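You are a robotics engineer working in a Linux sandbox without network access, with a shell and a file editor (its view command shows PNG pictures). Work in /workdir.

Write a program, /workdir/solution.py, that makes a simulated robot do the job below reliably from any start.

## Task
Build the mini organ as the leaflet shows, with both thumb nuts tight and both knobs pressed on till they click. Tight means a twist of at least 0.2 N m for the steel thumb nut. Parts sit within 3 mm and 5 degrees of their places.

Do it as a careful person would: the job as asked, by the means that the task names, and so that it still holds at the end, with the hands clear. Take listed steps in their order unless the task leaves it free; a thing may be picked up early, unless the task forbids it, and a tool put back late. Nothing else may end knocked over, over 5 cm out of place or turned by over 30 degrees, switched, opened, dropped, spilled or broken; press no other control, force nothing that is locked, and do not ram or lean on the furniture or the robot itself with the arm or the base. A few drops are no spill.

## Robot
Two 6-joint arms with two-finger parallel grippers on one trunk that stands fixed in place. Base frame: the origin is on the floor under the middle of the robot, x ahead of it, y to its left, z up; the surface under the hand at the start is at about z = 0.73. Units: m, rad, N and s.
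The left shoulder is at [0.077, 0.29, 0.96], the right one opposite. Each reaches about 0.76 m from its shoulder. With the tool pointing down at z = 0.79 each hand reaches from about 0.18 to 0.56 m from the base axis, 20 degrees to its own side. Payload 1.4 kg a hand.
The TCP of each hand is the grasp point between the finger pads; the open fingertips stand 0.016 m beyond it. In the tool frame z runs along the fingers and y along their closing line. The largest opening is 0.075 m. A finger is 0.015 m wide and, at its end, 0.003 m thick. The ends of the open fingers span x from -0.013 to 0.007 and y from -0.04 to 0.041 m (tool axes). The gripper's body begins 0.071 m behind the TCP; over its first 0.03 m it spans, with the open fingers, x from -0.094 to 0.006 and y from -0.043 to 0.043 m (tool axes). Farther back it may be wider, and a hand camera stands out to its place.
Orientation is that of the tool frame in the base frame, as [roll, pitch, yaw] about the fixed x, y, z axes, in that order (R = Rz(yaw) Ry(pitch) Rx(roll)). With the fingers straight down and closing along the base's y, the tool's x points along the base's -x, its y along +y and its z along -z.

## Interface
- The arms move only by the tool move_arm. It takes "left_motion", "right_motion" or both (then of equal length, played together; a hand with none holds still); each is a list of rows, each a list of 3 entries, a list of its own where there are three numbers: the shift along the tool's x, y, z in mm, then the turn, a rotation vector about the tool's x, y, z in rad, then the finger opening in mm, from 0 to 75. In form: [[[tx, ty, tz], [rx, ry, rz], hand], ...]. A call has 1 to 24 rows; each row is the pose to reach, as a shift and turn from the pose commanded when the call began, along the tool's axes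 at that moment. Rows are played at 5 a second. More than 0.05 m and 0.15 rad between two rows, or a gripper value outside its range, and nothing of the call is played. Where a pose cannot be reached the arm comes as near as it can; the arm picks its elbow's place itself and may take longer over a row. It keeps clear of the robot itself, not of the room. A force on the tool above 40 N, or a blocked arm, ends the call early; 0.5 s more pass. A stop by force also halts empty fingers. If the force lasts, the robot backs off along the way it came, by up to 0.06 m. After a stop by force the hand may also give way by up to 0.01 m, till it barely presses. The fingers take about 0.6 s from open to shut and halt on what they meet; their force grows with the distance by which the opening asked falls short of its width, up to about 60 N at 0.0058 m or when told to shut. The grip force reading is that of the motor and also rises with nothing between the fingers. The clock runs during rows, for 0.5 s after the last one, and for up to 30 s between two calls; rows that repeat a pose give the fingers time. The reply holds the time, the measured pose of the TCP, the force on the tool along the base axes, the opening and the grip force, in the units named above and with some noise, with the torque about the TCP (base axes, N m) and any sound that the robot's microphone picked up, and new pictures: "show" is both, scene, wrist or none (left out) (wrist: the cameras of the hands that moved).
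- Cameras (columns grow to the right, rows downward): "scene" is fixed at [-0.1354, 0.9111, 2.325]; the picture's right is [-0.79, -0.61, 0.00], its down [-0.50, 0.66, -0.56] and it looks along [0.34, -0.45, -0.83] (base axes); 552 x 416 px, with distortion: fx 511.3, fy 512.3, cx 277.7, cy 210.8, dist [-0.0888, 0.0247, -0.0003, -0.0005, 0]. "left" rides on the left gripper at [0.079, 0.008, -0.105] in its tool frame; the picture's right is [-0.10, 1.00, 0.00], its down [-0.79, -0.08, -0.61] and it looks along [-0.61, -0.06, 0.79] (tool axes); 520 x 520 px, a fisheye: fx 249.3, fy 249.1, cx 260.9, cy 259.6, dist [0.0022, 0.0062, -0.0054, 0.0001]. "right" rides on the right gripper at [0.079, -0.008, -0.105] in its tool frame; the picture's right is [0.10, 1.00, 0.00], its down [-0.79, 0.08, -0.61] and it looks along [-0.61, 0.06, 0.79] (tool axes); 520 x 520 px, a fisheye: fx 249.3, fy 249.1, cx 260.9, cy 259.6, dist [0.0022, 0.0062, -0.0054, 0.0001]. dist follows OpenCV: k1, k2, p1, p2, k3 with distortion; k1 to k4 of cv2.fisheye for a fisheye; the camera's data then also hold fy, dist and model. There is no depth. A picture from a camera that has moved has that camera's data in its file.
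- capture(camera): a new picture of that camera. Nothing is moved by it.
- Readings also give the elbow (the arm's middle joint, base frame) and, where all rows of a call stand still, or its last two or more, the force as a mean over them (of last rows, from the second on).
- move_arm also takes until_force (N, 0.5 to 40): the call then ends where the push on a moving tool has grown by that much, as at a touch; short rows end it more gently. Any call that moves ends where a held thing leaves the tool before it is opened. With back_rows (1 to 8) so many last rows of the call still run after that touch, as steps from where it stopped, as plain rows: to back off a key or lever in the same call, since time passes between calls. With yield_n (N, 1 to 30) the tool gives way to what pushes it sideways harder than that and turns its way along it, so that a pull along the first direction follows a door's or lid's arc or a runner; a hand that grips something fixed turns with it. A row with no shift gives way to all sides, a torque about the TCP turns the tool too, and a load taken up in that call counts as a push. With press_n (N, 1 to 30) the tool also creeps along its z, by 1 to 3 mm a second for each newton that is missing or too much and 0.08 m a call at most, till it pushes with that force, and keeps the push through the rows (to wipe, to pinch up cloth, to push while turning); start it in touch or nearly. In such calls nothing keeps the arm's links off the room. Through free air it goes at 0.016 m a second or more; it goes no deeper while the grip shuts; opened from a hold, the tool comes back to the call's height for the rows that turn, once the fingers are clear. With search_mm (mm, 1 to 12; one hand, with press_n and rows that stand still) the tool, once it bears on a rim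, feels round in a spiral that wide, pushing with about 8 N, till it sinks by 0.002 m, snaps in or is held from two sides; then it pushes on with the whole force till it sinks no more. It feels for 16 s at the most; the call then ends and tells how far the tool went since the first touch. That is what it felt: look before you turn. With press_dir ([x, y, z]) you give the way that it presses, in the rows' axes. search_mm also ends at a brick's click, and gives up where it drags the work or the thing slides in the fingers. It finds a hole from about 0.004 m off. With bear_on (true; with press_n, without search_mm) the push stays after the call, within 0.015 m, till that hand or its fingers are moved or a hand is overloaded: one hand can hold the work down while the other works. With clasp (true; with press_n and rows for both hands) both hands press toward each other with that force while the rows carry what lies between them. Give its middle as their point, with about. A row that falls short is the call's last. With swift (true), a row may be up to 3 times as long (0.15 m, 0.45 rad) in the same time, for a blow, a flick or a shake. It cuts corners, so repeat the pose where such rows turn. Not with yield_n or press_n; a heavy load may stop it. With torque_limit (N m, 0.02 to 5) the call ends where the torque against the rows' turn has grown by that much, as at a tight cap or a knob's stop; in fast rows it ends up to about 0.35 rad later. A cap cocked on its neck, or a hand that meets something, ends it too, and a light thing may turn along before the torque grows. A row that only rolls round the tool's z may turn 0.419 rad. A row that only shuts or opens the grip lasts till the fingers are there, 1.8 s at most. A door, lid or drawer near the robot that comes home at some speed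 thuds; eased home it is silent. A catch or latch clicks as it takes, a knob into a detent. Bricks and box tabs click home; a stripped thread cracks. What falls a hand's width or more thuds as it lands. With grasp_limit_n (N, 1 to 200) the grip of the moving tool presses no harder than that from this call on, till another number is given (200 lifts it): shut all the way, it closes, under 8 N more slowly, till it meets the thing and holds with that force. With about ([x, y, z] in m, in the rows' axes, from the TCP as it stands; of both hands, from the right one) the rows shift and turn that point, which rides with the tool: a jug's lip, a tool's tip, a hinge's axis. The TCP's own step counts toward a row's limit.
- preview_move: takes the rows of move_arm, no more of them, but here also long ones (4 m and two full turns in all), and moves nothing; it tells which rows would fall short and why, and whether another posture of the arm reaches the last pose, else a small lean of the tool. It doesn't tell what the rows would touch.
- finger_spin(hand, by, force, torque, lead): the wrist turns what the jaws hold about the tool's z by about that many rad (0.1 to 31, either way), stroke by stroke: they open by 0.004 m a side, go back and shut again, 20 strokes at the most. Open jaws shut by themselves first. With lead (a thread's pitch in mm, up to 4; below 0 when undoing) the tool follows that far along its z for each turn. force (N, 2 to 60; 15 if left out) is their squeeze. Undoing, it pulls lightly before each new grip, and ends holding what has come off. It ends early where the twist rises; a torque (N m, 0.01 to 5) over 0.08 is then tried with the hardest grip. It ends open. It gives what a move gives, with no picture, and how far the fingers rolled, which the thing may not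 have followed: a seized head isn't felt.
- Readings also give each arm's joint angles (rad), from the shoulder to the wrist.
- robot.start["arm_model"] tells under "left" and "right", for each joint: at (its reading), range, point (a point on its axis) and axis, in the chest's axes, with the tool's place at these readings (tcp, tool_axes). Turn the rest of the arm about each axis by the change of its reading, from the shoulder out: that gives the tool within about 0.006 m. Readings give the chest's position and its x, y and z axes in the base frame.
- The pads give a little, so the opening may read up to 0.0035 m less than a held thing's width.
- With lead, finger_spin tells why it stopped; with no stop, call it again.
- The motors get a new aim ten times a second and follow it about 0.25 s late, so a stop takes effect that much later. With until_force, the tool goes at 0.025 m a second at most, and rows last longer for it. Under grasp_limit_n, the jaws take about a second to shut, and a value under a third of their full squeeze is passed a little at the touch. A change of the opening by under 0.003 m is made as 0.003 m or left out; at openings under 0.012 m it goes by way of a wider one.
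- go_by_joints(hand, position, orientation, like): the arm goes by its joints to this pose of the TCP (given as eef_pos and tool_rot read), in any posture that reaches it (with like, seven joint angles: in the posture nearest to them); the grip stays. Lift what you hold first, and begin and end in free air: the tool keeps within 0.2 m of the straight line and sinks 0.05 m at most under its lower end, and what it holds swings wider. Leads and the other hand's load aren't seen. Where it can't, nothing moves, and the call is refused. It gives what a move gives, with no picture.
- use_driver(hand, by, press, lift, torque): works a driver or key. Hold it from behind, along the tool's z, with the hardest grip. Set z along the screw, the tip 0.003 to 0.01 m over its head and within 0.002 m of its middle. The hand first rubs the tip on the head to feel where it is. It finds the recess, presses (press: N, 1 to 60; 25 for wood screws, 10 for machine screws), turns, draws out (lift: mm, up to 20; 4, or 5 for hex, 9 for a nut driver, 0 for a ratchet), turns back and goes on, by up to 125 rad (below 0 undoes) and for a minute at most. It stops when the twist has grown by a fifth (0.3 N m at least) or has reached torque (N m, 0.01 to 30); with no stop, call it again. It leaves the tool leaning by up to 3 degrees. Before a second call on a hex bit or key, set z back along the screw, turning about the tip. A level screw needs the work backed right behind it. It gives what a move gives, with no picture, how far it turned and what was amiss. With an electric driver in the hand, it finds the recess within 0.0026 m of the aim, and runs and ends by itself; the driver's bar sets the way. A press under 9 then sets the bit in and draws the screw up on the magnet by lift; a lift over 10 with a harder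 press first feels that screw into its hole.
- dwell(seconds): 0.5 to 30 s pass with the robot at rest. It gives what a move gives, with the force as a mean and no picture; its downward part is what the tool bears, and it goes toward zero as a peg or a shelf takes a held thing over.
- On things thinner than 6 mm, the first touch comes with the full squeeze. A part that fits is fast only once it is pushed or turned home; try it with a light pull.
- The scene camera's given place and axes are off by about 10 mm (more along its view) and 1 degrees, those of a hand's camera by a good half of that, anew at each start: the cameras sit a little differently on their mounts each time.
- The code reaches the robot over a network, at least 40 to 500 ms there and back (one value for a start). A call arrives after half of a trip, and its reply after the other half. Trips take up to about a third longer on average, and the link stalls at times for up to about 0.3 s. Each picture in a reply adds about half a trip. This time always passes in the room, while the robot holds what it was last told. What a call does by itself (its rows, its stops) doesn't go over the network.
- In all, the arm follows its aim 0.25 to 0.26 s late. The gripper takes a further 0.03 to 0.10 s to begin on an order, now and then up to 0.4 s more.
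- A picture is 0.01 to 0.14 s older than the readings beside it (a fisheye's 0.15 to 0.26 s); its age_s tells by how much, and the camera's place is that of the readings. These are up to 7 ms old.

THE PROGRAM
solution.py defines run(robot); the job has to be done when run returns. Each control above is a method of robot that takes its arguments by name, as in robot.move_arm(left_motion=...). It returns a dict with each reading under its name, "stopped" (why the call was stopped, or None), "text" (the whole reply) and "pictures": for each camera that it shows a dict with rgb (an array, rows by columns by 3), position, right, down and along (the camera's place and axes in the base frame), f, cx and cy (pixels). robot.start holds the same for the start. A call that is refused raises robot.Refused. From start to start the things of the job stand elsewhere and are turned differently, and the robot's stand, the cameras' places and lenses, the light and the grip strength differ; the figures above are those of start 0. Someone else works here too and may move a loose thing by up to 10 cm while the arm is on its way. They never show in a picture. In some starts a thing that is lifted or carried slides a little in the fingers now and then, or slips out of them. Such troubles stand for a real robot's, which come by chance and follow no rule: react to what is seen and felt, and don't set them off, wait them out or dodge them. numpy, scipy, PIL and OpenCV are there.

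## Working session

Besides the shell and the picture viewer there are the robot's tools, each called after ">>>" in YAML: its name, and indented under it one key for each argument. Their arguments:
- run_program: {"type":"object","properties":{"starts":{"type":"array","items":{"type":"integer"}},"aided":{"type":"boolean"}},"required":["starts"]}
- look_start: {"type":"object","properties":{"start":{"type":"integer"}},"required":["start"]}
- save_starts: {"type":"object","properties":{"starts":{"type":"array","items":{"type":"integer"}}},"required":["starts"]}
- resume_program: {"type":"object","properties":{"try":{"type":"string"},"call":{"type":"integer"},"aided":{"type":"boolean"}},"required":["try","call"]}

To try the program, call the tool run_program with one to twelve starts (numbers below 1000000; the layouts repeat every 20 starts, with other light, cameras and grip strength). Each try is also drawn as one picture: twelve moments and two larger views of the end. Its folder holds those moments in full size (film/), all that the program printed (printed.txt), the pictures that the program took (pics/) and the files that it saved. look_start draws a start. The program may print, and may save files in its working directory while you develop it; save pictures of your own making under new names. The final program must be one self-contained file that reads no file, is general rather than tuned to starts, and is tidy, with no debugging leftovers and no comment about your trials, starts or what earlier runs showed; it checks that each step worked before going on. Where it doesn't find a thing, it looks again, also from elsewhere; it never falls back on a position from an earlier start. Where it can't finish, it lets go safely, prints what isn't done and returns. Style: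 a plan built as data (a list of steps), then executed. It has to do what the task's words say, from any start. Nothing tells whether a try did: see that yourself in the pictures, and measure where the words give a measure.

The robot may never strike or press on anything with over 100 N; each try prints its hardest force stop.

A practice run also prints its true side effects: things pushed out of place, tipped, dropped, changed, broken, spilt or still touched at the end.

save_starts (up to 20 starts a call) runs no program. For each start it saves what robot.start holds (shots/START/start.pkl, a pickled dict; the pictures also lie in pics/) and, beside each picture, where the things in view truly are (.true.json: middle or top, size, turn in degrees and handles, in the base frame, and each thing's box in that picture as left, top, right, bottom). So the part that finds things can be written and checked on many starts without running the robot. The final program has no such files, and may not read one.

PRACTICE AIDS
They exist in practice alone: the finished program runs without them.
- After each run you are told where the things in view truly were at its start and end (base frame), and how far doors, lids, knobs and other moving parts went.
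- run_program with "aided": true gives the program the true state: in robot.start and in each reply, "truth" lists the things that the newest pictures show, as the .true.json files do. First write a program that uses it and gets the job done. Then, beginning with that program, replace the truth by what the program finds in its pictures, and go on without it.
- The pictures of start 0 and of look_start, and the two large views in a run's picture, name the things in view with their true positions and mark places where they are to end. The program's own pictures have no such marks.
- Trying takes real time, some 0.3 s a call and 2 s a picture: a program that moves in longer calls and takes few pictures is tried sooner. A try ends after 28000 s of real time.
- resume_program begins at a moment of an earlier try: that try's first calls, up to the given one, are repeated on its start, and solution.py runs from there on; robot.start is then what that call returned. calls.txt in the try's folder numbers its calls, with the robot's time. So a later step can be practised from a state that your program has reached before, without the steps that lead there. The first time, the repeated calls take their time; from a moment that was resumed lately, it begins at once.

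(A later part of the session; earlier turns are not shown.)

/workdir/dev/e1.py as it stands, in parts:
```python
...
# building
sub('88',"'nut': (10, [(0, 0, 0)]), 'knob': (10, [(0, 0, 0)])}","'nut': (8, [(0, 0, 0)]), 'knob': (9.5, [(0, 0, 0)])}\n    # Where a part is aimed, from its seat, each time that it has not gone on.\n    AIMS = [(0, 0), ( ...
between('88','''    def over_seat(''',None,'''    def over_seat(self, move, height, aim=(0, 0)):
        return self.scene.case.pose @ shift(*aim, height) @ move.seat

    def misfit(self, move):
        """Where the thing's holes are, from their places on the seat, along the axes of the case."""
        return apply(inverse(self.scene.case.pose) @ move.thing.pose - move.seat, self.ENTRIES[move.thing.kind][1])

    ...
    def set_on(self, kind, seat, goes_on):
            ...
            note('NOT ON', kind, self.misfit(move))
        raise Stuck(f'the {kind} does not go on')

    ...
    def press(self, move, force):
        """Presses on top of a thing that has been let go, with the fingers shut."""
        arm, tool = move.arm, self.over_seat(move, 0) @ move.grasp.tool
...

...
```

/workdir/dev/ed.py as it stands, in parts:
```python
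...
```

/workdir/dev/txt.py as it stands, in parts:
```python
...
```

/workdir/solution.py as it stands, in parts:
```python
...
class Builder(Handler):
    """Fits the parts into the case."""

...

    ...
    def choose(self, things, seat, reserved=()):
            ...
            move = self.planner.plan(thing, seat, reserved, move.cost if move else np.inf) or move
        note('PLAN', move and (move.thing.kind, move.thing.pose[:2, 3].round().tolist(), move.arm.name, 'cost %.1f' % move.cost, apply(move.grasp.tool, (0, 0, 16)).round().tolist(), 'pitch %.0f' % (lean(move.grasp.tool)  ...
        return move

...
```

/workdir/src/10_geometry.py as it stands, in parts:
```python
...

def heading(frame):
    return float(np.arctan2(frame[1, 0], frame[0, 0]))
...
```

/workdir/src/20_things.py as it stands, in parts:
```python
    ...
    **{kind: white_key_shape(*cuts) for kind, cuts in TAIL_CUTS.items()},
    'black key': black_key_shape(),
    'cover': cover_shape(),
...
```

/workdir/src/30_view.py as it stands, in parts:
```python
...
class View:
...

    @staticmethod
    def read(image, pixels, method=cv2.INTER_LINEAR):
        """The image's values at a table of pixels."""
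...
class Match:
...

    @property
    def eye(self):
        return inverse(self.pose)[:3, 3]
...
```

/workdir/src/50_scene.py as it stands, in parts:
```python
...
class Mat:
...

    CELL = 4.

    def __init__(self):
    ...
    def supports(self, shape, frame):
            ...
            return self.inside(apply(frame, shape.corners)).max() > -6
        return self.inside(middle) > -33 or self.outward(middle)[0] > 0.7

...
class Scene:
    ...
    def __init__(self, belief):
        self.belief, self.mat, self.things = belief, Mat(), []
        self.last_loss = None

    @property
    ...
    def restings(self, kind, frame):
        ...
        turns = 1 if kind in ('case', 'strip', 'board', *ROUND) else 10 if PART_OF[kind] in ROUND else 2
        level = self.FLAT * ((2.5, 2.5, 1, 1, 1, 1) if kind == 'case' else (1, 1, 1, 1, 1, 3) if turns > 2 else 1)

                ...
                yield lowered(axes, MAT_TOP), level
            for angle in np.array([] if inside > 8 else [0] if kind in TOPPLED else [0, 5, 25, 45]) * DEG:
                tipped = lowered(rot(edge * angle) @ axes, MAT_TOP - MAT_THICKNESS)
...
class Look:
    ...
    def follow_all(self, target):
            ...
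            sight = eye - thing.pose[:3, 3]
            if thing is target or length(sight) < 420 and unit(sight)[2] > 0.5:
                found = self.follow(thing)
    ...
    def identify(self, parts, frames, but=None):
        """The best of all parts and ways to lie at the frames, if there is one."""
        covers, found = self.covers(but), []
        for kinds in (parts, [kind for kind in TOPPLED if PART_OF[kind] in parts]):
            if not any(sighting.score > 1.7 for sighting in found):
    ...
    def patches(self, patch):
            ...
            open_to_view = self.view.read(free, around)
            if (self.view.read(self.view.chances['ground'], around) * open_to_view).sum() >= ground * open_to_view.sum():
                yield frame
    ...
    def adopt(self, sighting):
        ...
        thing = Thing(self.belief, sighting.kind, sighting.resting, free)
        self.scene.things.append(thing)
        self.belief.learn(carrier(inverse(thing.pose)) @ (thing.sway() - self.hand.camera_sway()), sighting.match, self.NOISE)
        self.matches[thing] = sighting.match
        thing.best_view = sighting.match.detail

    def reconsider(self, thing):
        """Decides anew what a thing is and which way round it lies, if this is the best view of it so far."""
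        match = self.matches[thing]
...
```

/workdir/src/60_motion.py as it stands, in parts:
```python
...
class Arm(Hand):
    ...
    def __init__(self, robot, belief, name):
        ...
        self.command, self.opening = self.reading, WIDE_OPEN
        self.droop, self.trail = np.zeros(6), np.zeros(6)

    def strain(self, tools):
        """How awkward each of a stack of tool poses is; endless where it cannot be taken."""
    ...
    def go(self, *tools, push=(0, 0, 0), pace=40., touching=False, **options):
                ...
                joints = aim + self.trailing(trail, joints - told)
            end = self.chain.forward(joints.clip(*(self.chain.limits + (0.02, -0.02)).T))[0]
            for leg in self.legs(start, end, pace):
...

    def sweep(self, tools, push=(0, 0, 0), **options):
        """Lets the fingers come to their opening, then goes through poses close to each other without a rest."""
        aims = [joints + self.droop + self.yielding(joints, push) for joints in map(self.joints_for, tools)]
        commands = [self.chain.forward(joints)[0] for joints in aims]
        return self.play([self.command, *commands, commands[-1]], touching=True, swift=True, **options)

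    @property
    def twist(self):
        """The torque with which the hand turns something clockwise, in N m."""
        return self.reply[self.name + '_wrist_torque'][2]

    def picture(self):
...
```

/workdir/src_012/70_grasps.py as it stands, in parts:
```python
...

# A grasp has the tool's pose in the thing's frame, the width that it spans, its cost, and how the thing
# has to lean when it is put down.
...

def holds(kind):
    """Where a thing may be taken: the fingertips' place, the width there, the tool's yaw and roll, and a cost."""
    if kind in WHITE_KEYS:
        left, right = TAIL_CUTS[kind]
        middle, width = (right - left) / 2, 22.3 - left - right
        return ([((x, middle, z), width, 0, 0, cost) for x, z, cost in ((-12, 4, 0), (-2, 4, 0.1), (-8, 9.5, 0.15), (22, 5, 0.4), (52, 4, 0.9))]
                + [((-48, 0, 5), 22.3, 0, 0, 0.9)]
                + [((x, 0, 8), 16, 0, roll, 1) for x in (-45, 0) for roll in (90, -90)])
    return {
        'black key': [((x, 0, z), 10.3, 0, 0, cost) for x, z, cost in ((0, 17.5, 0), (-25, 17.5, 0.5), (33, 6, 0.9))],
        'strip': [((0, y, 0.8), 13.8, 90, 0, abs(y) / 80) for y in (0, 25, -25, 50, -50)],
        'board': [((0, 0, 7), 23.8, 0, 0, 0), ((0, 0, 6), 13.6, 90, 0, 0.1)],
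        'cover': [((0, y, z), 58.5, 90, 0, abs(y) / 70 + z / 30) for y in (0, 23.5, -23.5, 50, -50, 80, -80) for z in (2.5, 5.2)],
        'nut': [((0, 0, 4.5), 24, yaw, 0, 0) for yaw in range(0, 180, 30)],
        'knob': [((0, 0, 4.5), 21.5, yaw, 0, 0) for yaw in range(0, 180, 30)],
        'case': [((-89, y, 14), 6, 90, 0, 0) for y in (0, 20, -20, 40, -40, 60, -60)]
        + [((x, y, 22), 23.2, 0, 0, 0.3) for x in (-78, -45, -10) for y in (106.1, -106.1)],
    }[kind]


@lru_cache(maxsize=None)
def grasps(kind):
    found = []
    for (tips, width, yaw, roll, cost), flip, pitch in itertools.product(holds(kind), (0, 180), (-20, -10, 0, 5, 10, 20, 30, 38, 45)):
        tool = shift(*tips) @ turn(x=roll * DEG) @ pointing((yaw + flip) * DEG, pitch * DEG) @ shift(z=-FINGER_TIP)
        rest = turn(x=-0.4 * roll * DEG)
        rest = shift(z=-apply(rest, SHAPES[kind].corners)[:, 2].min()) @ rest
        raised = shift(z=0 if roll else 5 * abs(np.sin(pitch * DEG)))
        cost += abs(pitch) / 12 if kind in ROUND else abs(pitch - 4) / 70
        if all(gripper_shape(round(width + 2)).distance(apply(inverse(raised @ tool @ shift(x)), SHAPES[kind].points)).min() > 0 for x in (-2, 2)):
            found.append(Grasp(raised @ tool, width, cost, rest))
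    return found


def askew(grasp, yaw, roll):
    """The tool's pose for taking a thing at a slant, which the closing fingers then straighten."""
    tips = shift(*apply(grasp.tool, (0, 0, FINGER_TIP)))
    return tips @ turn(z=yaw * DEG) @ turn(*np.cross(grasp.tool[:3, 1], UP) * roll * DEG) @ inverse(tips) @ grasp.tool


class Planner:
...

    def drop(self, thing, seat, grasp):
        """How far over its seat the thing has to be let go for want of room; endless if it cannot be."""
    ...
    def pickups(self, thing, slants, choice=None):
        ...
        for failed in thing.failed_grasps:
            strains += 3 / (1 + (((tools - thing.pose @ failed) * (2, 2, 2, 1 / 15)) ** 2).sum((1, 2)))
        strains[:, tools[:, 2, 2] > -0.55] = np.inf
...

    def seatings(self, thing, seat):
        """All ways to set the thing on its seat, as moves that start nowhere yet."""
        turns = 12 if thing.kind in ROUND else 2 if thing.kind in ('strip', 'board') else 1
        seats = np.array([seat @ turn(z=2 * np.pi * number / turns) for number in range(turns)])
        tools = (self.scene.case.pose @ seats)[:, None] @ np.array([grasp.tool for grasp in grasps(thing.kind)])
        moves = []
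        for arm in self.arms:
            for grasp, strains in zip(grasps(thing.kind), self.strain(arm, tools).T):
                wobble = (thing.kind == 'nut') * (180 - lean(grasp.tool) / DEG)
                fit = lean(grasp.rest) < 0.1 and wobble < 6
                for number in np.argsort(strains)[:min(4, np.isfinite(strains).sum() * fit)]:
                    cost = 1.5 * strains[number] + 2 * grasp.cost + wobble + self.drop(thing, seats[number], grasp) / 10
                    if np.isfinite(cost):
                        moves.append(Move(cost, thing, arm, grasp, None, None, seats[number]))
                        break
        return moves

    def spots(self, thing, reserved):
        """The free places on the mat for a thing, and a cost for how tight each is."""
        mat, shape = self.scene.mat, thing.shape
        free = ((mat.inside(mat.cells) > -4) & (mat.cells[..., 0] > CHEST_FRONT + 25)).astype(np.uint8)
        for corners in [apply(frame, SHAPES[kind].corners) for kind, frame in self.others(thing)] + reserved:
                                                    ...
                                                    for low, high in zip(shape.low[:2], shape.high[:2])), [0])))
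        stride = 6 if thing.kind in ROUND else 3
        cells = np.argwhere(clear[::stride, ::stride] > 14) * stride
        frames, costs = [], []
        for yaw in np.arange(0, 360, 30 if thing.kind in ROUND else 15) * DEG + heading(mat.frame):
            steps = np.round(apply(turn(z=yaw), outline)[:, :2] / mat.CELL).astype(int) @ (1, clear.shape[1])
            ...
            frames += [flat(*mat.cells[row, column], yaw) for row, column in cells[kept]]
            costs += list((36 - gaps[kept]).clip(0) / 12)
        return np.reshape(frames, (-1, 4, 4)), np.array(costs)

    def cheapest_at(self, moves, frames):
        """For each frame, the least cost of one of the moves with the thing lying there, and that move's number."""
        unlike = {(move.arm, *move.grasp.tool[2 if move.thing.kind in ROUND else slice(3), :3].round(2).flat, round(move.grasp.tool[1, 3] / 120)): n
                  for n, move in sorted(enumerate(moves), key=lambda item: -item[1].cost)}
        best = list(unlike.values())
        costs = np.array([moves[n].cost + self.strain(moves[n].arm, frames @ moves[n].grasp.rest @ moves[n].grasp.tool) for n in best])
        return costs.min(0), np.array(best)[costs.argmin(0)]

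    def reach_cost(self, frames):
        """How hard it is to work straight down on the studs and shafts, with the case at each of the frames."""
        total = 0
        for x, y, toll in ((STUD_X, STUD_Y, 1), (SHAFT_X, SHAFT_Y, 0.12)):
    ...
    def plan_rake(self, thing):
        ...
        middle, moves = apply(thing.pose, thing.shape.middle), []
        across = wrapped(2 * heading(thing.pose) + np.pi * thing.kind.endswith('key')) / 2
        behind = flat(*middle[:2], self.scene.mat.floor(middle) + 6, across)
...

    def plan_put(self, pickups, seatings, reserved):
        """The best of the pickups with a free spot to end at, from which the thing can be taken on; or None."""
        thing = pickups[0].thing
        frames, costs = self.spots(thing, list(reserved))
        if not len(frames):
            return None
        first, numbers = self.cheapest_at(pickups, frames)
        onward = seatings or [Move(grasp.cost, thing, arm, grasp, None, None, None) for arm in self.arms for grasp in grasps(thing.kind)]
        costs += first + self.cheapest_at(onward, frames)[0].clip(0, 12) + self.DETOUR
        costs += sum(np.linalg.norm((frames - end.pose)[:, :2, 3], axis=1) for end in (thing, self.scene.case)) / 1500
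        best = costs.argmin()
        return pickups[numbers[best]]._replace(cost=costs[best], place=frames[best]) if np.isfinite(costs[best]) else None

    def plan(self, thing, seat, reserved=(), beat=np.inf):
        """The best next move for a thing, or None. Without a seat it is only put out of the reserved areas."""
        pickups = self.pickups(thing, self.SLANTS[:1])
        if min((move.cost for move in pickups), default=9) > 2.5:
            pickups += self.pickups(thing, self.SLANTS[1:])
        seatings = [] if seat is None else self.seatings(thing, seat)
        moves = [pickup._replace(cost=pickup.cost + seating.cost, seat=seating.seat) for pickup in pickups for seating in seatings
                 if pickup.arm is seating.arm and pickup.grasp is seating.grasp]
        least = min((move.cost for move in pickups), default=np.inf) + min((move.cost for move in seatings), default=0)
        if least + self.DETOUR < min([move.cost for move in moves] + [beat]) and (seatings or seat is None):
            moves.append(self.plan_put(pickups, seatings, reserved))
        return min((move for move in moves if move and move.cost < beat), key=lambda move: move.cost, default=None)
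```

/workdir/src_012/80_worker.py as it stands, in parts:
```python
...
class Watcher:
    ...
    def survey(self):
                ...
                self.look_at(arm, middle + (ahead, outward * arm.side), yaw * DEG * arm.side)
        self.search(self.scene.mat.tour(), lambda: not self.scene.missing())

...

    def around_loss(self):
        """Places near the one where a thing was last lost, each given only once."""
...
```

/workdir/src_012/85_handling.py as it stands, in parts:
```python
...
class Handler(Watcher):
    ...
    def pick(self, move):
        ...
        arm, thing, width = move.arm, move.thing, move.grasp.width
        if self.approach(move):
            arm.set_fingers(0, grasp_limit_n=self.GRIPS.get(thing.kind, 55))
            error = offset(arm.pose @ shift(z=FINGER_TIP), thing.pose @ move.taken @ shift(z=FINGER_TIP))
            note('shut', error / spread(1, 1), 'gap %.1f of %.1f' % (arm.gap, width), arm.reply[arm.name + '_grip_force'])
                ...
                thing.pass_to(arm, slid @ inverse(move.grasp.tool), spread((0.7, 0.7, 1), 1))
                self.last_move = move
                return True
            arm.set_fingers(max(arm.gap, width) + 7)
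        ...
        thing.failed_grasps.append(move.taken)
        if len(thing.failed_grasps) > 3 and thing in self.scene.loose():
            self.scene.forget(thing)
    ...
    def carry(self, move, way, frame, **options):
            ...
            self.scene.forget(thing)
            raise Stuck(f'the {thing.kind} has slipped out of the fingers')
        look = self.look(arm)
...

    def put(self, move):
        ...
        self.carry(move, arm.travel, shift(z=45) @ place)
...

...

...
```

View /workdir/dev/v/a.png

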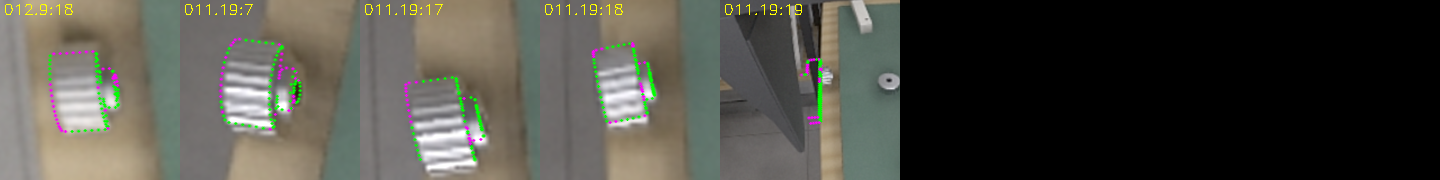

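```bash
cd /workdir/dev; cat > edit2.py <<'E'
from ed import *
# ---- scene
sub('50',"return self.inside(middle) > -33 or","return self.inside(middle) > -self.BORDER or")
sub('50',"    CELL = 4.\n","    CELL, BORDER = 4., 37.\n")
sub('50',"np.array([] if inside > 8 else [0] if kind in TOPPLED else [0, 5, 25, 45]) * DEG:","tips * DEG:")
sub('50',"        level = self.FLAT * (","        tips = np.array([] if inside > 8 else [0] * int(inside > -Mat.BORDER - 8) if kind in TOPPLED else [0, 5, 25, 45])\n        level = self.FLAT * (")
sub('50',"        self.last_loss = None\n","        self.last_loss, self.surveyed = None, False\n")
sub('50','''        """The best of all parts and ways to lie at the frames, if there is one."""
        covers, found = self.covers(but), []
        for kinds in (parts, [kind for kind in TOPPLED if PART_OF[kind] in parts]):''','''        """The best of all parts and ways to lie at the frames, if any. Toppled ones are tried where there is cause."""
        covers, found = self.covers(but), []
        cause = self.scene.surveyed and (but or sum(map(self.scene.surplus, parts)) < 0)
        for kinds in (parts, [kind for kind in TOPPLED if cause and PART_OF[kind] in parts]):''')
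sub('50',"""            if (self.view.read(self.view.chances['ground'], around) * open_to_view).sum() >= ground * open_to_view.sum():""","""            needed = ground * open_to_view.sum() * (0.5 if -Mat.BORDER < self.scene.mat.inside(places[best]) < 0 else 1)
            if (self.view.read(self.view.chances['ground'], around) * open_to_view).sum() >= needed:""")
sub('50','''        self.scene.things.append(thing)
        self.belief.learn(carrier(inverse(thing.pose)) @ (thing.sway() - self.hand.camera_sway()), sighting.match, self.NOISE)
''','''        self.belief.learn(carrier(inverse(thing.pose)) @ (thing.sway() - self.hand.camera_sway()), sighting.match, self.NOISE)
        for other in self.scene.loose():
            if thing.shape.bounds.distance(apply(inverse(thing.pose) @ other.pose, [other.shape.middle])) < 0:
                self.scene.forget(other)
        self.scene.things.append(thing)
''')
sub('50',"            if thing is target or length(sight) < 420 and unit(sight)[2] > 0.5:","            if thing in self.scene.things and (thing is target or length(sight) < 420 and unit(sight)[2] > 0.5):")
# ---- motion
between('60','    def sweep(self','    @property\n    def twist','''    def sweep(self, tools, push=(0, 0, 0), **options):
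        """Lets the fingers come to their opening, then goes through poses close to each other without a rest."""
        commands, told, trail = [self.command], self.chain.solve(self.command)[0], self.trail
        for wanted in map(self.joints_for, tools):
            aim = wanted + self.droop + self.yielding(wanted, push)
            trail = self.trailing(trail, aim + trail - told)
            told = aim + trail
            commands.append(self.chain.forward(told.clip(*self.usable))[0])
        return self.play(commands + commands[-1:], touching=True, swift=True, **options)

''')
sub('60',"joints.clip(*(self.chain.limits + (0.02, -0.02)).T)","joints.clip(*self.usable)")
sub('60',"        self.droop, self.trail = np.zeros(6), np.zeros(6)\n","        self.droop, self.trail = np.zeros(6), np.zeros(6)\n        self.usable = (self.chain.limits + (0.02, -0.02)).T\n")
# ---- grasps
between('70','# A grasp has the tool','Move = ','''# A grasp has the tool's pose in the thing's frame, the width that it spans, its cost, how the thing
# has to lean when it is put down, and the kind that it is after that.
Grasp = namedtuple('Grasp', 'tool width cost rest outcome')
''')
between('70','def holds(kind)','def askew','''def holds(kind):
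    """Where an upright thing may be taken: the fingertips' place, the width there, the tool's yaw, and a cost."""
    if kind in WHITE_KEYS:
        left, right = TAIL_CUTS[kind]
        middle, width = (right - left) / 2, 22.3 - left - right
        return ([((x, middle, z), width, 0, cost) for x, z, cost in ((-12, 4, 0), (-2, 4, 0.1), (-8, 9.5, 0.15), (22, 5, 0.4), (52, 4, 0.9))]
                + [((-48, 0, 5), 22.3, 0, 0.9)])
    return {
        'black key': [((x, 0, z), 10.3, 0, cost) for x, z, cost in ((0, 17.5, 0), (-25, 17.5, 0.5), (33, 6, 0.9))],
        'strip': [((0, y, 0.8), 13.8, 90, abs(y) / 80) for y in (0, 25, -25, 50, -50)],
        'board': [((0, 0, 7), 23.8, 0, 0), ((0, 0, 6), 13.6, 90, 0.1)],
        'cover': [((0, y, z), 58.5, 90, abs(y) / 70 + z / 30) for y in (0, 23.5, -23.5, 50, -50, 80, -80) for z in (2.5, 5.2)],
        'nut': [((0, 0, 4.5), 24, yaw, 0) for yaw in range(0, 180, 30)],
        'knob': [((0, 0, 4.5), 21.5, yaw, 0) for yaw in range(0, 180, 30)],
        'case': [((-89, y, 14), 6, 90, 0) for y in (0, 20, -20, 40, -40, 60, -60)]
        + [((x, y, 22), 23.2, 0, 0.3) for x in (-78, -45, -10) for y in (106.1, -106.1)],
    }[kind]


def upright_grasps(kind):
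    for (tips, width, yaw, cost), flip, pitch in itertools.product(holds(kind), (0, 180), (-20, -10, 0, 5, 10, 20, 30, 38, 45)):
        tool = shift(*tips) @ shift(z=5 * abs(np.sin(pitch * DEG))) @ pointing((yaw + flip) * DEG, pitch * DEG) @ shift(z=-FINGER_TIP)
        if all(gripper_shape(round(width + 2)).distance(apply(inverse(tool @ shift(x)), SHAPES[kind].points)).min() > 0 for x in (-2, 2)):
            yield Grasp(tool, width, cost + (abs(pitch) / 12 if kind in ROUND else abs(pitch - 4) / 70), np.eye(4), kind)


# How a toppled part is taken, in its upright frame: the point between the pads, how far the tips go beyond it,
# the way that they close, the width, and the leans from which the part falls upright by itself.
TOPPLED_HOLDS = {
    **dict.fromkeys(WHITE_KEYS, [((x, 0, 8), 3, (0, 0, 1), 16, (32,)) for x in (-42, -5)]),
    'black key': [((-13, 0, 21.4), 0.5, (0.987, 0, 0.16), 67, (3, 10))],
    'nut': [((0, 0, 8.5), 5, (1, 0, 0), 24, (15, 30))],
    'knob': [((0, 0, 8), 5, (1, 0, 0), 21.5, (15, 30))],
}


def toppled_grasps(kind):
    """The grasps that set a toppled part upright, and those that only move it to where that is easier."""
    part, frame = TOPPLED[kind]
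    for (point, depth, closing, width, leans), flip, pitch in itertools.product(TOPPLED_HOLDS[part], (1, -1), (-37, -28, -15, 0, 15, 30, 44)):
        across = flip * frame[:3, :3] @ closing
        tool = shift(*apply(frame, point)) @ pointing(np.arctan2(-across[0], across[1]), pitch * DEG) @ shift(z=depth - FINGER_TIP)
        yield Grasp(tool, width, 5 + abs(pitch) / 50, np.eye(4), kind)
        for angle in leans:
            rest = turn(*unit(np.cross(UP, frame[:3, 2])) * angle * DEG) @ inverse(frame)
            rest = shift(z=-apply(rest, SHAPES[kind].corners)[:, 2].min()) @ rest
            if apply(rest @ tool, gripper_shape(round(width)).corners)[:, 2].min() > 1:
                yield Grasp(tool, width, (pitch / 50) ** 2 + (np.pi - lean(rest @ tool)) ** 2 + angle / 60, rest, part)


@lru_cache(maxsize=None)
def grasps(kind):
    return list(toppled_grasps(kind) if kind in TOPPLED else upright_grasps(kind))


''')
between('70','    def drop(self','    @staticmethod\n    def strain','''    def drop(self, thing, seat, grasp, heights):
        """The first of some heights over its seat at which the fingers have room to let the thing go; else endless."""
        return next((height for height in heights
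                     if self.room(self.scene.case.pose @ shift(z=height) @ seat @ grasp.tool, grasp.width + 4, self.others(thing)) > 0), np.inf)

''')
sub('70',"            strains += 3 / (1 + (((tools","            strains += 1 + 3 / (1 + (((tools")
between('70','    def seatings(self','    def spots(self','''    def seatings(self, thing, seat):
        """All ways to set the thing on its seat, as moves that start nowhere yet."""
        part, moves = thing.part, []
        turns = 12 if part in ROUND else 2 if part in ('strip', 'board') else 1
        seats = np.array([seat @ turn(z=2 * np.pi * number / turns) for number in range(turns)])
        tools = (self.scene.case.pose @ seats)[:, None] @ np.array([grasp.tool for grasp in grasps(part)])
        drops = (0, 3, 6.8) if part in WHITE_KEYS else (0, 2)
        for arm in self.arms:
            for grasp, strains in zip(grasps(part), self.strain(arm, tools).T):
                for number in np.argsort(strains)[:min(4, np.isfinite(strains).sum())]:
                    cost = 1.5 * strains[number] + 2 * grasp.cost + self.drop(thing, seats[number], grasp, drops) / 10
                    if np.isfinite(cost):
                        moves.append(Move(cost, thing, arm, grasp, None, None, seats[number]))
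                        break
        return moves

''')
sub('70','''    def spots(self, thing, reserved):
        """The free places on the mat for a thing, and a cost for how tight each is."""
        mat, shape = self.scene.mat, thing.shape
''','''    def spots(self, thing, outcome, reserved):
        """The free places on the mat for what a thing will be, and a cost for how tight each is."""
        mat, shape = self.scene.mat, SHAPES[outcome]
''')
sub('70',"stride = 6 if thing.kind in ROUND else 3","stride = 6 if thing.part in ROUND else 3")
sub('70',"30 if thing.kind in ROUND else 15","30 if thing.part in ROUND else 15")
sub('70',"            costs += list((36 - gaps[kept]).clip(0) / 12)","            costs += list(((36 if outcome == thing.kind else 70) - gaps[kept]).clip(0) / 12)")
between('70','    def cheapest_at','    def reach_cost','''    def cheapest_at(self, moves, frames):
        """For each frame, the least cost of one of the moves with the thing put there, and that move's number."""
        tools = [move.grasp.rest @ move.grasp.tool for move in moves]
        rows = 2 if moves[0].grasp.outcome in ROUND else slice(3)
        unlike = {(moves[n].arm, *tools[n][rows, :3].round(2).flat, round(tools[n][1, 3] / 120)): n
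                  for n in np.argsort([-move.cost for move in moves])}
        best = list(unlike.values())
        costs = np.array([moves[n].cost + self.strain(moves[n].arm, frames @ tools[n]) for n in best])
        return costs.min(0), np.array(best)[costs.argmin(0)]

''')
sub('70',"np.pi * thing.kind.endswith('key')","np.pi * (thing.part in KEYS)")
between('70','    def plan_put(self',None,'''    def plan_put(self, pickups, seatings, reserved):
        """The best of the pickups with a free spot to end at, from which the thing can be taken on; or None."""
        thing, outcome = pickups[0].thing, pickups[0].grasp.outcome
        frames, costs = self.spots(thing, outcome, list(reserved))
        if not len(frames):
            return None
        first, numbers = self.cheapest_at(pickups, frames)
        if not seatings or outcome in TOPPLED:
            seatings = [Move(grasp.cost, thing, arm, grasp._replace(rest=np.eye(4)), None, None, None)
                        for arm in self.arms for grasp in grasps(outcome) if grasp.outcome == thing.part]
        costs += first + self.cheapest_at(seatings, frames)[0].clip(0, 12) + self.DETOUR
        costs += sum(np.linalg.norm((frames - end.pose)[:, :2, 3], axis=1) for end in (thing, self.scene.case)) / 1500
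        for number in np.argsort(costs)[:min(300, np.isfinite(costs).sum())]:
            move = pickups[numbers[number]]._replace(cost=costs[number], place=frames[number])
            if self.room(move.place @ move.grasp.rest @ move.grasp.tool, move.grasp.width + 7, self.others(thing)) > 3:
                return move
        return None

    def plan(self, thing, seat, reserved=(), beat=np.inf):
        """The best next move for a thing, or None. Without a seat it is only put out of the reserved areas."""
        pickups = self.pickups(thing, self.SLANTS[:1])
        if min((move.cost for move in pickups), default=9) > 2.5:
            pickups += self.pickups(thing, self.SLANTS[1:])
        seatings = [] if seat is None else self.seatings(thing, seat)
        moves = [pickup._replace(cost=pickup.cost + seating.cost, seat=seating.seat) for pickup in pickups for seating in seatings
                 if pickup.arm is seating.arm and pickup.grasp is seating.grasp]
        for outcome in sorted({thing.part, thing.kind} if seatings or seat is None else ()):
            some = [move for move in pickups if move.grasp.outcome == outcome]
            least = min((move.cost for move in some), default=np.inf) + min((move.cost for move in seatings), default=0)
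            if least + self.DETOUR < min([move.cost for move in moves] + [beat]):
                moves += filter(None, [self.plan_put(some, seatings, reserved)])
        return min((move for move in moves if move.cost < beat), key=lambda move: move.cost, default=None)

    def plan_strokes(self, tool_at):
        """The arm that can best turn a nut, and the yaws at which its clockwise strokes begin and end."""
        yaws, options = np.arange(2 * np.pi, -2 * np.pi, -0.1), []
        for arm in self.arms:
            strains = self.strain(arm, np.array([tool_at(yaw) for yaw in yaws]))
            for count in range(14, 38):
                worst = np.lib.stride_tricks.sliding_window_view(strains, count).max(1)
                options.append((worst.min() + 100 / count, arm, yaws[worst.argmin()], yaws[worst.argmin() + count - 1]))
        cost, *best = min(options, key=lambda option: option[0])
        return best if np.isfinite(cost) else None


''')
# ---- watcher
sub('80',"        self.search(self.scene.mat.tour(), lambda: not self.scene.missing())","        self.scene.surveyed = True\n        self.search(self.scene.mat.tour(), lambda: not self.scene.missing())")
between('80','    def around_loss',None,'''    def search_after_loss(self):
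        """Looks around the place where a thing was last lost."""
        place, self.scene.last_loss = self.scene.last_loss, None
        if place is not None:
            self.search(place[:2] + [(0, 0), (60, 90), (-60, 90), (-60, -90), (60, -90)], lambda: not self.scene.missing())

    def look_closely(self, thing):
        thing.best_view = 0.
        self.search([thing.pose[:2, 3]], lambda: False)

    def find(self, part):
        """The loose things that are a certain part. If none is known, its look-alikes and then all places are looked at."""
        self.search_after_loss()
        for thing in sorted(self.scene.loose(), key=lambda thing: thing.best_view):
            if not self.scene.loose(part) and thing.part in look_alikes(part) and self.scene.surplus(thing.part) > 0:
                self.look_closely(thing)
        self.search(self.scene.mat.tour(), lambda: any(len(thing.failed_grasps) != 3 for thing in self.scene.loose(part)))
        if not self.scene.loose(part):
            raise Stuck(f'no {part} is to be seen')
        return self.scene.loose(part)


''')
# ---- handling
sub('85',"        if len(thing.failed_grasps) > 3 and","        if len(thing.failed_grasps) > 5 and")
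sub('85',"                self.last_move = move\n","                self.last_move, thing.failed_grasps = move._replace(place=origin), []\n")
sub('85',"        if self.approach(move):\n","        if self.approach(move):\n            origin = thing.pose\n")
sub('85',"raise Stuck(f'the {thing.kind} has slipped","raise Stuck(f'the {thing.part} has slipped")
between('85','    def put(self','    def rake(self','''    def put(self, move):
        """Puts the held thing down on the mat. One that was toppled is let go leaning, and falls upright."""
        arm, thing, place = move.arm, move.thing, move.place @ move.grasp.rest
        self.carry(move, arm.travel, shift(z=45) @ place)
        arm.go(shift(z=-0.8) @ place @ inverse(self.as_held(move)), touching=True)
        resting, righted = arm.pose @ self.as_held(move) @ inverse(move.grasp.rest), move.grasp.outcome != thing.kind
        arm.set_fingers(self.planner.opening(thing, place, move.grasp.tool, move.grasp.width)[0])
        thing.kind, thing.best_view = move.grasp.outcome, 0. if righted else thing.best_view
        thing.pass_to(None, flat(*resting[:2, 3], MAT_TOP, heading(resting)), Scene.FLAT if righted else spread((2, 2, 0.3), (0.3, 0.3, 2)))
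        if righted:
            arm.go(arm.pose @ shift(z=-30))
        arm.rise(show='wrist')
        self.look(arm)

    def free_hands(self):
        """Puts down what is still held, and raises both hands."""
        move = self.last_move
        if move and move.thing.parent is move.arm and move.thing in self.scene.things:
            if move.thing is self.scene.case:
                self.leave_case(move)
            else:
                self.put(self.planner.plan_put([move._replace(cost=0)], [], []) or move)
        for arm in self.arms:
            if arm.pose[2, 3] < TRAVEL_HEIGHT - 15:
                arm.set_fingers(arm.gap + 6)
                arm.rise()

''')
sub('85','''        case.pass_to(None, flat(*case.pose''','''        self.leave_case(move)

    def leave_case(self, move):
        arm, case = move.arm, move.thing
        case.pass_to(None, flat(*case.pose''')
E
python edit2.py
cat > /workdir/src/88_building.py <<'E'
# ---------------------------------------------------------------- building

class Builder(Handler):
    """Fits the parts into the case."""

    # How far over its seat a part first meets the pins that guide it, and where these enter it.
    ENTRIES = {'board': (7, [(0, 66, 0), (0, -66, 0)]), 'strip': (3.5, [(0, 85, 0), (0, -85, 0)]),
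               **dict.fromkeys(WHITE_KEYS, (21, [(58.1, 0, 0), (-51.9, 0, 0)])), 'black key': (21, [(34.7, 0, 0), (-46, 0, 0)]),
               'cover': (23, [(0, STUD_Y, 0), (0, -STUD_Y, 0)]), 'nut': (8, [(0, 0, 0)]), 'knob': (9.5, [(0, 0, 0)])}
    # Where a part is aimed, from its seat, each time that it has not gone on.
    AIMS = [(0, 0), (0, 0), (1.1, 0), (-1.1, 0), (0, 1.1), (0, -1.1)]

    def clear_way(self, thing, place):
        """Puts aside all that lies between a thing and a place, the largest first, and tells whether that worked."""
        for _ in range(14):
            self.search_after_loss()
            others = sorted(self.planner.in_the_way(thing, place), key=lambda other: -other.shape.radius)
            move = next(filter(None, (self.choose([other], None, [self.planner.swept(thing, place)]) for other in others)), None)
            if not move:
                return not others
            if self.pick(move):
                self.put(move)
        return False

    def bring_near(self):
        """Draws the case to where both hands can work on it from above, if there is room for that."""
        place = self.planner.handy_place()
        note('handy', place[:2, 3], 'from', self.scene.case.pose[:2, 3])
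        for _ in range(3):
            if length((place - self.scene.case.pose)[:2, 3]) > 9 and self.clear_way(self.scene.case, place):
                move = self.planner.plan_pull(place)
                if move and self.pick(move):
                    self.pull(move)

    def choose(self, things, seat, reserved=()):
        move = None
        for thing in things:
            move = self.planner.plan(thing, seat, reserved, move.cost if move else np.inf) or move
        note('PLAN', move and (move.thing.kind, move.thing.pose[:2, 3].round().tolist(), move.arm.name, 'cost %.1f' % move.cost, apply(move.grasp.tool, (0, 0, 16)).round().tolist(), 'pitch %.0f' % (np.arcsin(-move.grasp.tool[2, 0]) / DEG), move.place is not None and move.place[:2, 3].round().tolist()))
        return move

    def fetch(self, part, seat):
        """Takes up a part so that it can be seated, and tells how. One out of reach is looked at, then raked nearer."""
        looked = False
        for _ in range(10):
            things = self.find(part)
            move = self.choose(things, seat)
            if not move and not looked:
                self.look_closely(things[0])
                looked = True
            elif not move:
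                move = self.planner.plan_rake(things[0])
                note('RAKE', move and move.place[:2, 3])
                if not move or not self.clear_way(move.thing, move.place):
                    self.search(self.scene.mat.tour(), lambda: self.scene.loose(part) != things)
                    raise Stuck(f'the {part} cannot be reached')
                self.rake(move)
            elif self.pick(move):
                if move.place is None:
                    return move
                self.put(move)
        raise Stuck(f'the {part} could not be taken up')

    def over_seat(self, move, height, aim=(0, 0)):
        return self.scene.case.pose @ shift(*aim, height) @ move.seat

    def misfit(self, move):
        """Where the thing's holes are, from their places on the seat, along the axes of the case."""
        return apply(inverse(self.scene.case.pose) @ move.thing.pose - move.seat, self.ENTRIES[move.thing.kind][1])

    def bring_over(self, part, seat):
        """Fetches a part and holds it well over its seat."""
        move = self.fetch(part, seat)
        look = self.carry(move, move.arm.travel, self.over_seat(move, self.ENTRIES[part][0] + 28))
        if move.thing not in look.found or length(self.misfit(move)[0, :2]) > 20:
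            look = self.carry(move, move.arm.travel, self.over_seat(move, self.ENTRIES[part][0] + 28, (-20, 0)))
        if (abs(self.slide(move)) > spread((12, 5, 7), 10)).any():
            raise Stuck(f'the {part} has slid in the fingers')
        return move

    def set_on(self, move, goes_on):
        """Lines the held thing up just over its pins, and tries one aim after the other till it goes on."""
        kind = move.thing.kind
        for aim in self.AIMS:
            for height in (4, 3, 2.5, 2):
                self.carry(move, move.arm.go, self.over_seat(move, self.ENTRIES[kind][0] + height, aim))
                if abs(self.misfit(move)[:, :2] - aim).max() < (0.8 if kind in ROUND else 1.1):
                    break
            if goes_on(move, aim):
                return
            note('NOT ON', kind, self.misfit(move).ravel())
            move.arm.go(shift(z=self.ENTRIES[kind][0] + 7 - self.misfit(move)[:, 2].mean()) @ move.arm.pose, touching=True)
        raise Stuck(f'the {kind} does not go on')

    def lower(self, move, aim):
        """Lowers the held thing onto its pins, as far as the fingers have room, and tells whether it went down."""
        entry = self.ENTRIES[move.thing.kind][0]
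        held = move.grasp._replace(tool=inverse(move.thing.local))
        drop = min(self.planner.drop(move.thing, move.seat, held, np.arange(0, entry / 2, 1.5)), entry / 2)
        for height in [entry - 7] * (entry > 15) + [drop - 1]:
            self.carry(move, move.arm.go, self.over_seat(move, height, aim), touching=True)
            if self.misfit(move)[:, 2].max() > max(height, 0) + (5 if move.thing.kind == 'knob' or height > 5 else 3.2):
                return False
        return True

    def let_go(self, move):
        move.thing.pass_to(self.scene.case, move.seat, self.SEATED)
        move.arm.set_fingers(move.grasp.width + 4)

    def off_seat(self, move):
        """Raises the hand, and tells how far from its seat the thing is seen; endless if it is plainly not there."""
        move.arm.rise(show='wrist')
        look = self.look(move.arm, move.thing)
        match = look.matches.get(move.thing)
        note('SEATED', move.thing.kind, move.thing in look.found, offset(move.seat, move.thing.local) / spread(1, 1))
        return np.inf if match and match.shown > 0.5 and match.paint < 0.2 and match.edges < 0.45 else abs(self.misfit(move)).max()

    def press(self, move, force):
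        """Presses on top of a thing that has been let go, with the fingers shut."""
        arm, tool = move.arm, self.over_seat(move, 0) @ move.grasp.tool
        tips = apply(move.grasp.tool, (0, 0, FINGER_TIP))
        depth = 60 * (1 - move.thing.shape.entries(tips + 60 * UP, tips[None]).min().clip(0, 1))
        arm.set_fingers(0)
        arm.go(shift(z=depth + 16) @ tool)
        for push in (0, force, 0):
            arm.go(shift(z=depth) @ tool, push=-push * UP, touching=True)
        move.thing.pass_to(self.scene.case, move.seat, self.SEATED)

    def confirm(self, move):
        """Checks that a thing is on its seat. If it is not, it counts as loose again."""
        distance, thing = self.off_seat(move), move.thing
        if distance > 5:
            thing.pass_to(None, thing.pose, spread(2, 2))
            if np.isinf(distance):
                self.scene.forget(thing)
            raise Stuck(f'the {thing.kind} is not on its seat')

    def insert(self, part, seat):
        move = self.bring_over(part, seat)
        self.set_on(move, self.lower)
        self.let_go(move)
        if self.off_seat(move) > (4 if part == 'strip' else 2.5):
            self.press(move, 4)
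            self.confirm(move)
        move.thing.pass_to(self.scene.case, shift(z=(move.seat - move.thing.local)[2, 3]) @ move.thing.local, spread(0.4, 0.3))

    def press_on(self, seat):
        """Presses a knob onto its shaft till it clicks."""
        move = self.bring_over('knob', seat)
        arm = move.arm
        arm.sounds = ''
        self.set_on(move, self.lower)
        tool = shift(z=-1) @ arm.pose
        for force in (18, 27):
            if 'snap' not in arm.sounds:
                arm.go(tool, push=-force * UP)
                note('pushed', arm.reply[arm.name + '_contact_force'], arm.sounds)
        arm.go(tool, touching=True)
        self.let_go(move)
        for force in (22, 29):
            self.confirm(move)
            if 'snap' in arm.sounds:
                return
            self.press(move, force)
        self.confirm(move)
        if 'snap' not in arm.sounds:
            move.thing.pass_to(None, move.thing.pose, spread(1, 1))
            raise Stuck('the knob does not click')

    def set_nut_on(self, seat):
        """Sets a nut on the start of its thread. It first touches the cover, to learn at what height it hangs."""
        move = self.bring_over('nut', seat)
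        arm, beside = move.arm, (0, -24 * np.sign(seat[1, 3]))

        def touch(height, aim):
            arm.go(self.over_seat(move, height, aim) @ inverse(move.thing.local), touching=True)
            self.carry(move, arm.go, self.over_seat(move, height, aim), push=-2.5 * UP)
            note('touch', (inverse(self.scene.case.pose) @ arm.pose)[2, 3], arm.reply[arm.name + '_contact_force'])
            return (inverse(self.scene.case.pose) @ arm.pose)[2, 3]

        self.carry(move, arm.go, self.over_seat(move, 11, beside))
        level = touch(0, beside)
        link = carrier(inverse(move.thing.pose)) @ (move.thing.sway() - self.scene.case.sway())
        self.belief.observe(link[2:3], -self.misfit(move)[:, 2], np.array([0.3]))
        arm.go(shift(z=13) @ arm.pose)
        self.set_on(move, lambda _, aim: touch(self.THREAD, aim) - level < self.THREAD + 1.4)
        move.thing.pass_to(self.scene.case, shift(z=self.THREAD) @ seat, spread((0.3, 0.3, 1), 0.5))
        arm.go(arm.pose, touching=True)
        arm.set_fingers(self.AROUND_NUT)
        return move.thing

    def screw_on(self, seat):
        """Puts a nut on its stud, unless one is there, and turns it down stroke by stroke till it is tight."""
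        there = [thing for thing in self.scene.things if thing.parent is self.scene.case and thing.kind == 'nut'
                 and length((thing.local - seat)[:2, 3]) < 10]
        nut = there[0] if there else self.set_nut_on(seat)

        def tool_at(yaw, height=0.):
            return flat(*(self.scene.case.pose @ seat)[:3, 3], yaw) @ shift(z=height + 4 + FINGER_TIP) @ pointing(0, 0) @ shift(1.5)

        strokes = self.planner.plan_strokes(tool_at)
        if not strokes:
            raise Stuck('the nut cannot be reached for turning')
        arm, first, last = strokes
        note('STROKES', arm.name, first, last)
        if length(arm.miss(tool_at(first))) > 20 or lean(arm.pose) < 172 * DEG:
            self.give_way_to(arm)
            arm.opening = self.AROUND_NUT
            arm.travel(tool_at(first, 30), show='wrist')
            self.look(arm, nut)
            arm.go(tool_at(first, 18))
        height = self.THREAD
        for _ in range(int(60 / (first - last)) + 6):
            now = (first + last) / 2 + wrapped(heading(arm.pose) + np.pi - (first + last) / 2)
            arm.opening = self.AROUND_NUT
            arm.sweep([tool_at(yaw, 0.6 * height + 1) for yaw in steps_between(now, first, 0.3)], show='wrist')
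            height = self.nut_height(arm, nut, seat)
            arm.opening = 0
            if height > (first - last) / (2 * np.pi) + 0.65:
                arm.sweep([tool_at(yaw, 0.6 * height - 0.5) for yaw in steps_between(first, last, 0.3)], grasp_limit_n=15)
                note('stroke', 'twist %.2f gap %.1f' % (arm.twist, arm.gap), arm.miss(tool_at(last, 0.6 * height - 0.5)))
            elif self.tighten(arm, tool_at, first, last):
                arm.set_fingers(self.AROUND_NUT)
                arm.rise(show='wrist')
                self.look(arm, nut)
                return
        raise Stuck('the nut does not get tight')

    def nut_height(self, arm, nut, seat):
        """How far over its seat a nut stands on its stud."""
        for lift in (20, 40, 0):
            self.belief.loosen(nut, spread((0, 0, 1), 0))
            if nut in self.look(arm, nut).found and length((nut.local - seat)[:2, 3]) < 4:
                note('NUT', (nut.local - seat)[:3, 3], self.scene.case.pose[:2, 3], heading(self.scene.case.pose) / DEG)
                return float(np.clip((nut.local - seat)[2, 3], 0, self.THREAD + 1))
            note('NUT not seen')
            arm.go(shift(z=lift) @ arm.pose, show='wrist')
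        self.scene.forget(nut)
        raise Stuck('the nut has come off its stud')

    def tighten(self, arm, tool_at, first, last):
        """Turns slowly, with a hard grip and pressing the case down, and tells whether the twist got high enough."""
        push = -7 * UP
        arm.sweep([tool_at(first)], push=push, grasp_limit_n=55)
        free = arm.sweep([tool_at(yaw) for yaw in steps_between(first, max(first - 2.1, last + 0.6), 0.1)], push=push, torque_limit=0.2)
        note('slow', free, 'twist %.2f gap %.1f' % (arm.twist, arm.gap), arm.reply[arm.name + '_contact_force'])
        stop = heading(arm.pose) + np.pi
        for number in range(0 if free and arm.twist < 0.12 else 9):
            arm.sweep([tool_at(stop - 0.07 * (number + 1))], push=push)
            note('lean', 'twist %.2f gap %.1f' % (arm.twist, arm.gap), 'turned %.2f' % wrapped(stop - heading(arm.pose) - np.pi))
            if arm.twist > self.TIGHT or number > 1 and arm.twist < 0.1:
                break
        tight = arm.twist > self.TIGHT - 0.07 and arm.gap > 20
        arm.sweep([tool_at(heading(arm.pose) + np.pi)])
        return tight


E
python - <<'E'
from ed import *
sub('88','''(0, 1.1), (0, -1.1)]
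''','''(0, 1.1), (0, -1.1)]
    SEATED = spread((0.5, 0.5, 1.5), 0.7)
    # The height at which a nut meets its thread, the opening that clears it, and the twist aimed at (N m).
    THREAD, AROUND_NUT, TIGHT = 5., 38., 0.38
''')
sub('10','''def heading(frame):''','''def steps_between(start, end, longest):
    return np.linspace(start, end, 2 + int(abs(end - start) / longest))[1:]


def heading(frame):''')
E
cat > /workdir/src/90_plan.py <<'E'
# ---------------------------------------------------------------- the plan

Step = namedtuple('Step', 'name action arguments')
ATTEMPTS = 4


def make_plan():
    """The steps of the leaflet, in its order."""
    notes = ['low C', 'D', 'E', 'F', 'G', 'A', 'B', 'high C']
    whites = {'C/F key': (0, 3), 'D/G/A key': (1, 4, 5), 'E/B key': (2, 6), 'high C key': (7,)}
    sides = (('left', 1), ('right', -1))
    return [
        Step('find the parts', Builder.survey, ()),
        Step('draw the case within reach', Builder.bring_near, ()),
        Step('lay the board in', Builder.insert, ('board', shift(SHAFT_X, 0, 16.2))),
        Step('lay the contact strip in', Builder.insert, ('strip', shift(-29, 0, 12))),
        Step('draw the case on, now that there is more room', Builder.bring_near, ()),
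        *(Step(f'put the {notes[number]} key on its pins', Builder.insert, (part, shift(-14.1, WHITE_PLACES[number], 20)))
          for part, numbers in whites.items() for number in numbers),
        *(Step(f'put black key {number} on its pins', Builder.insert, ('black key', shift(9.3, y, 20)))
          for number, y in enumerate(BLACK_PLACES, 1)),
        Step('put the cover on', Builder.insert, ('cover', shift(STUD_X, 0, 42.8))),
        *(Step(f'screw the {name} thumb nut tight', Builder.screw_on, (shift(STUD_X, side * STUD_Y, 54.8),)) for name, side in sides),
        *(Step(f'press the {name} knob on', Builder.press_on, (shift(SHAFT_X, side * SHAFT_Y, 56.6),)) for name, side in sides),
    ]


def attempt(robot, builder, step):
    """Tries a step a few times, each time with free hands, and tells whether it got done."""
    for _ in range(ATTEMPTS):
        try:
            builder.free_hands()
            step.action(builder, *step.arguments)
            return True
        except (Stuck, robot.Refused) as trouble:
            note('STUCK', trouble)
            print(f'Trouble with "{step.name}": {trouble}')
    return False


def run(robot):
    builder, plan = Builder(robot), make_plan()
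    while plan and attempt(robot, builder, plan[0]):
        plan.pop(0)
    attempt(robot, builder, Step('take the hands away', Builder.give_way_to, (None,)))
    print('Not done: ' + '; '.join(step.name for step in plan) if plan else 'The organ is built.')
E
grep -n "heard" ../runs/011_start4/notes.txt | head -3; python - <<'E'
from txt import calls
print({str(r[4].get('heard','<none>')) for run in('011_start4','011_start14','011_start12','012_start13') for r in calls(run)})
E
```

```text
{'<none>', 'snap'}
```

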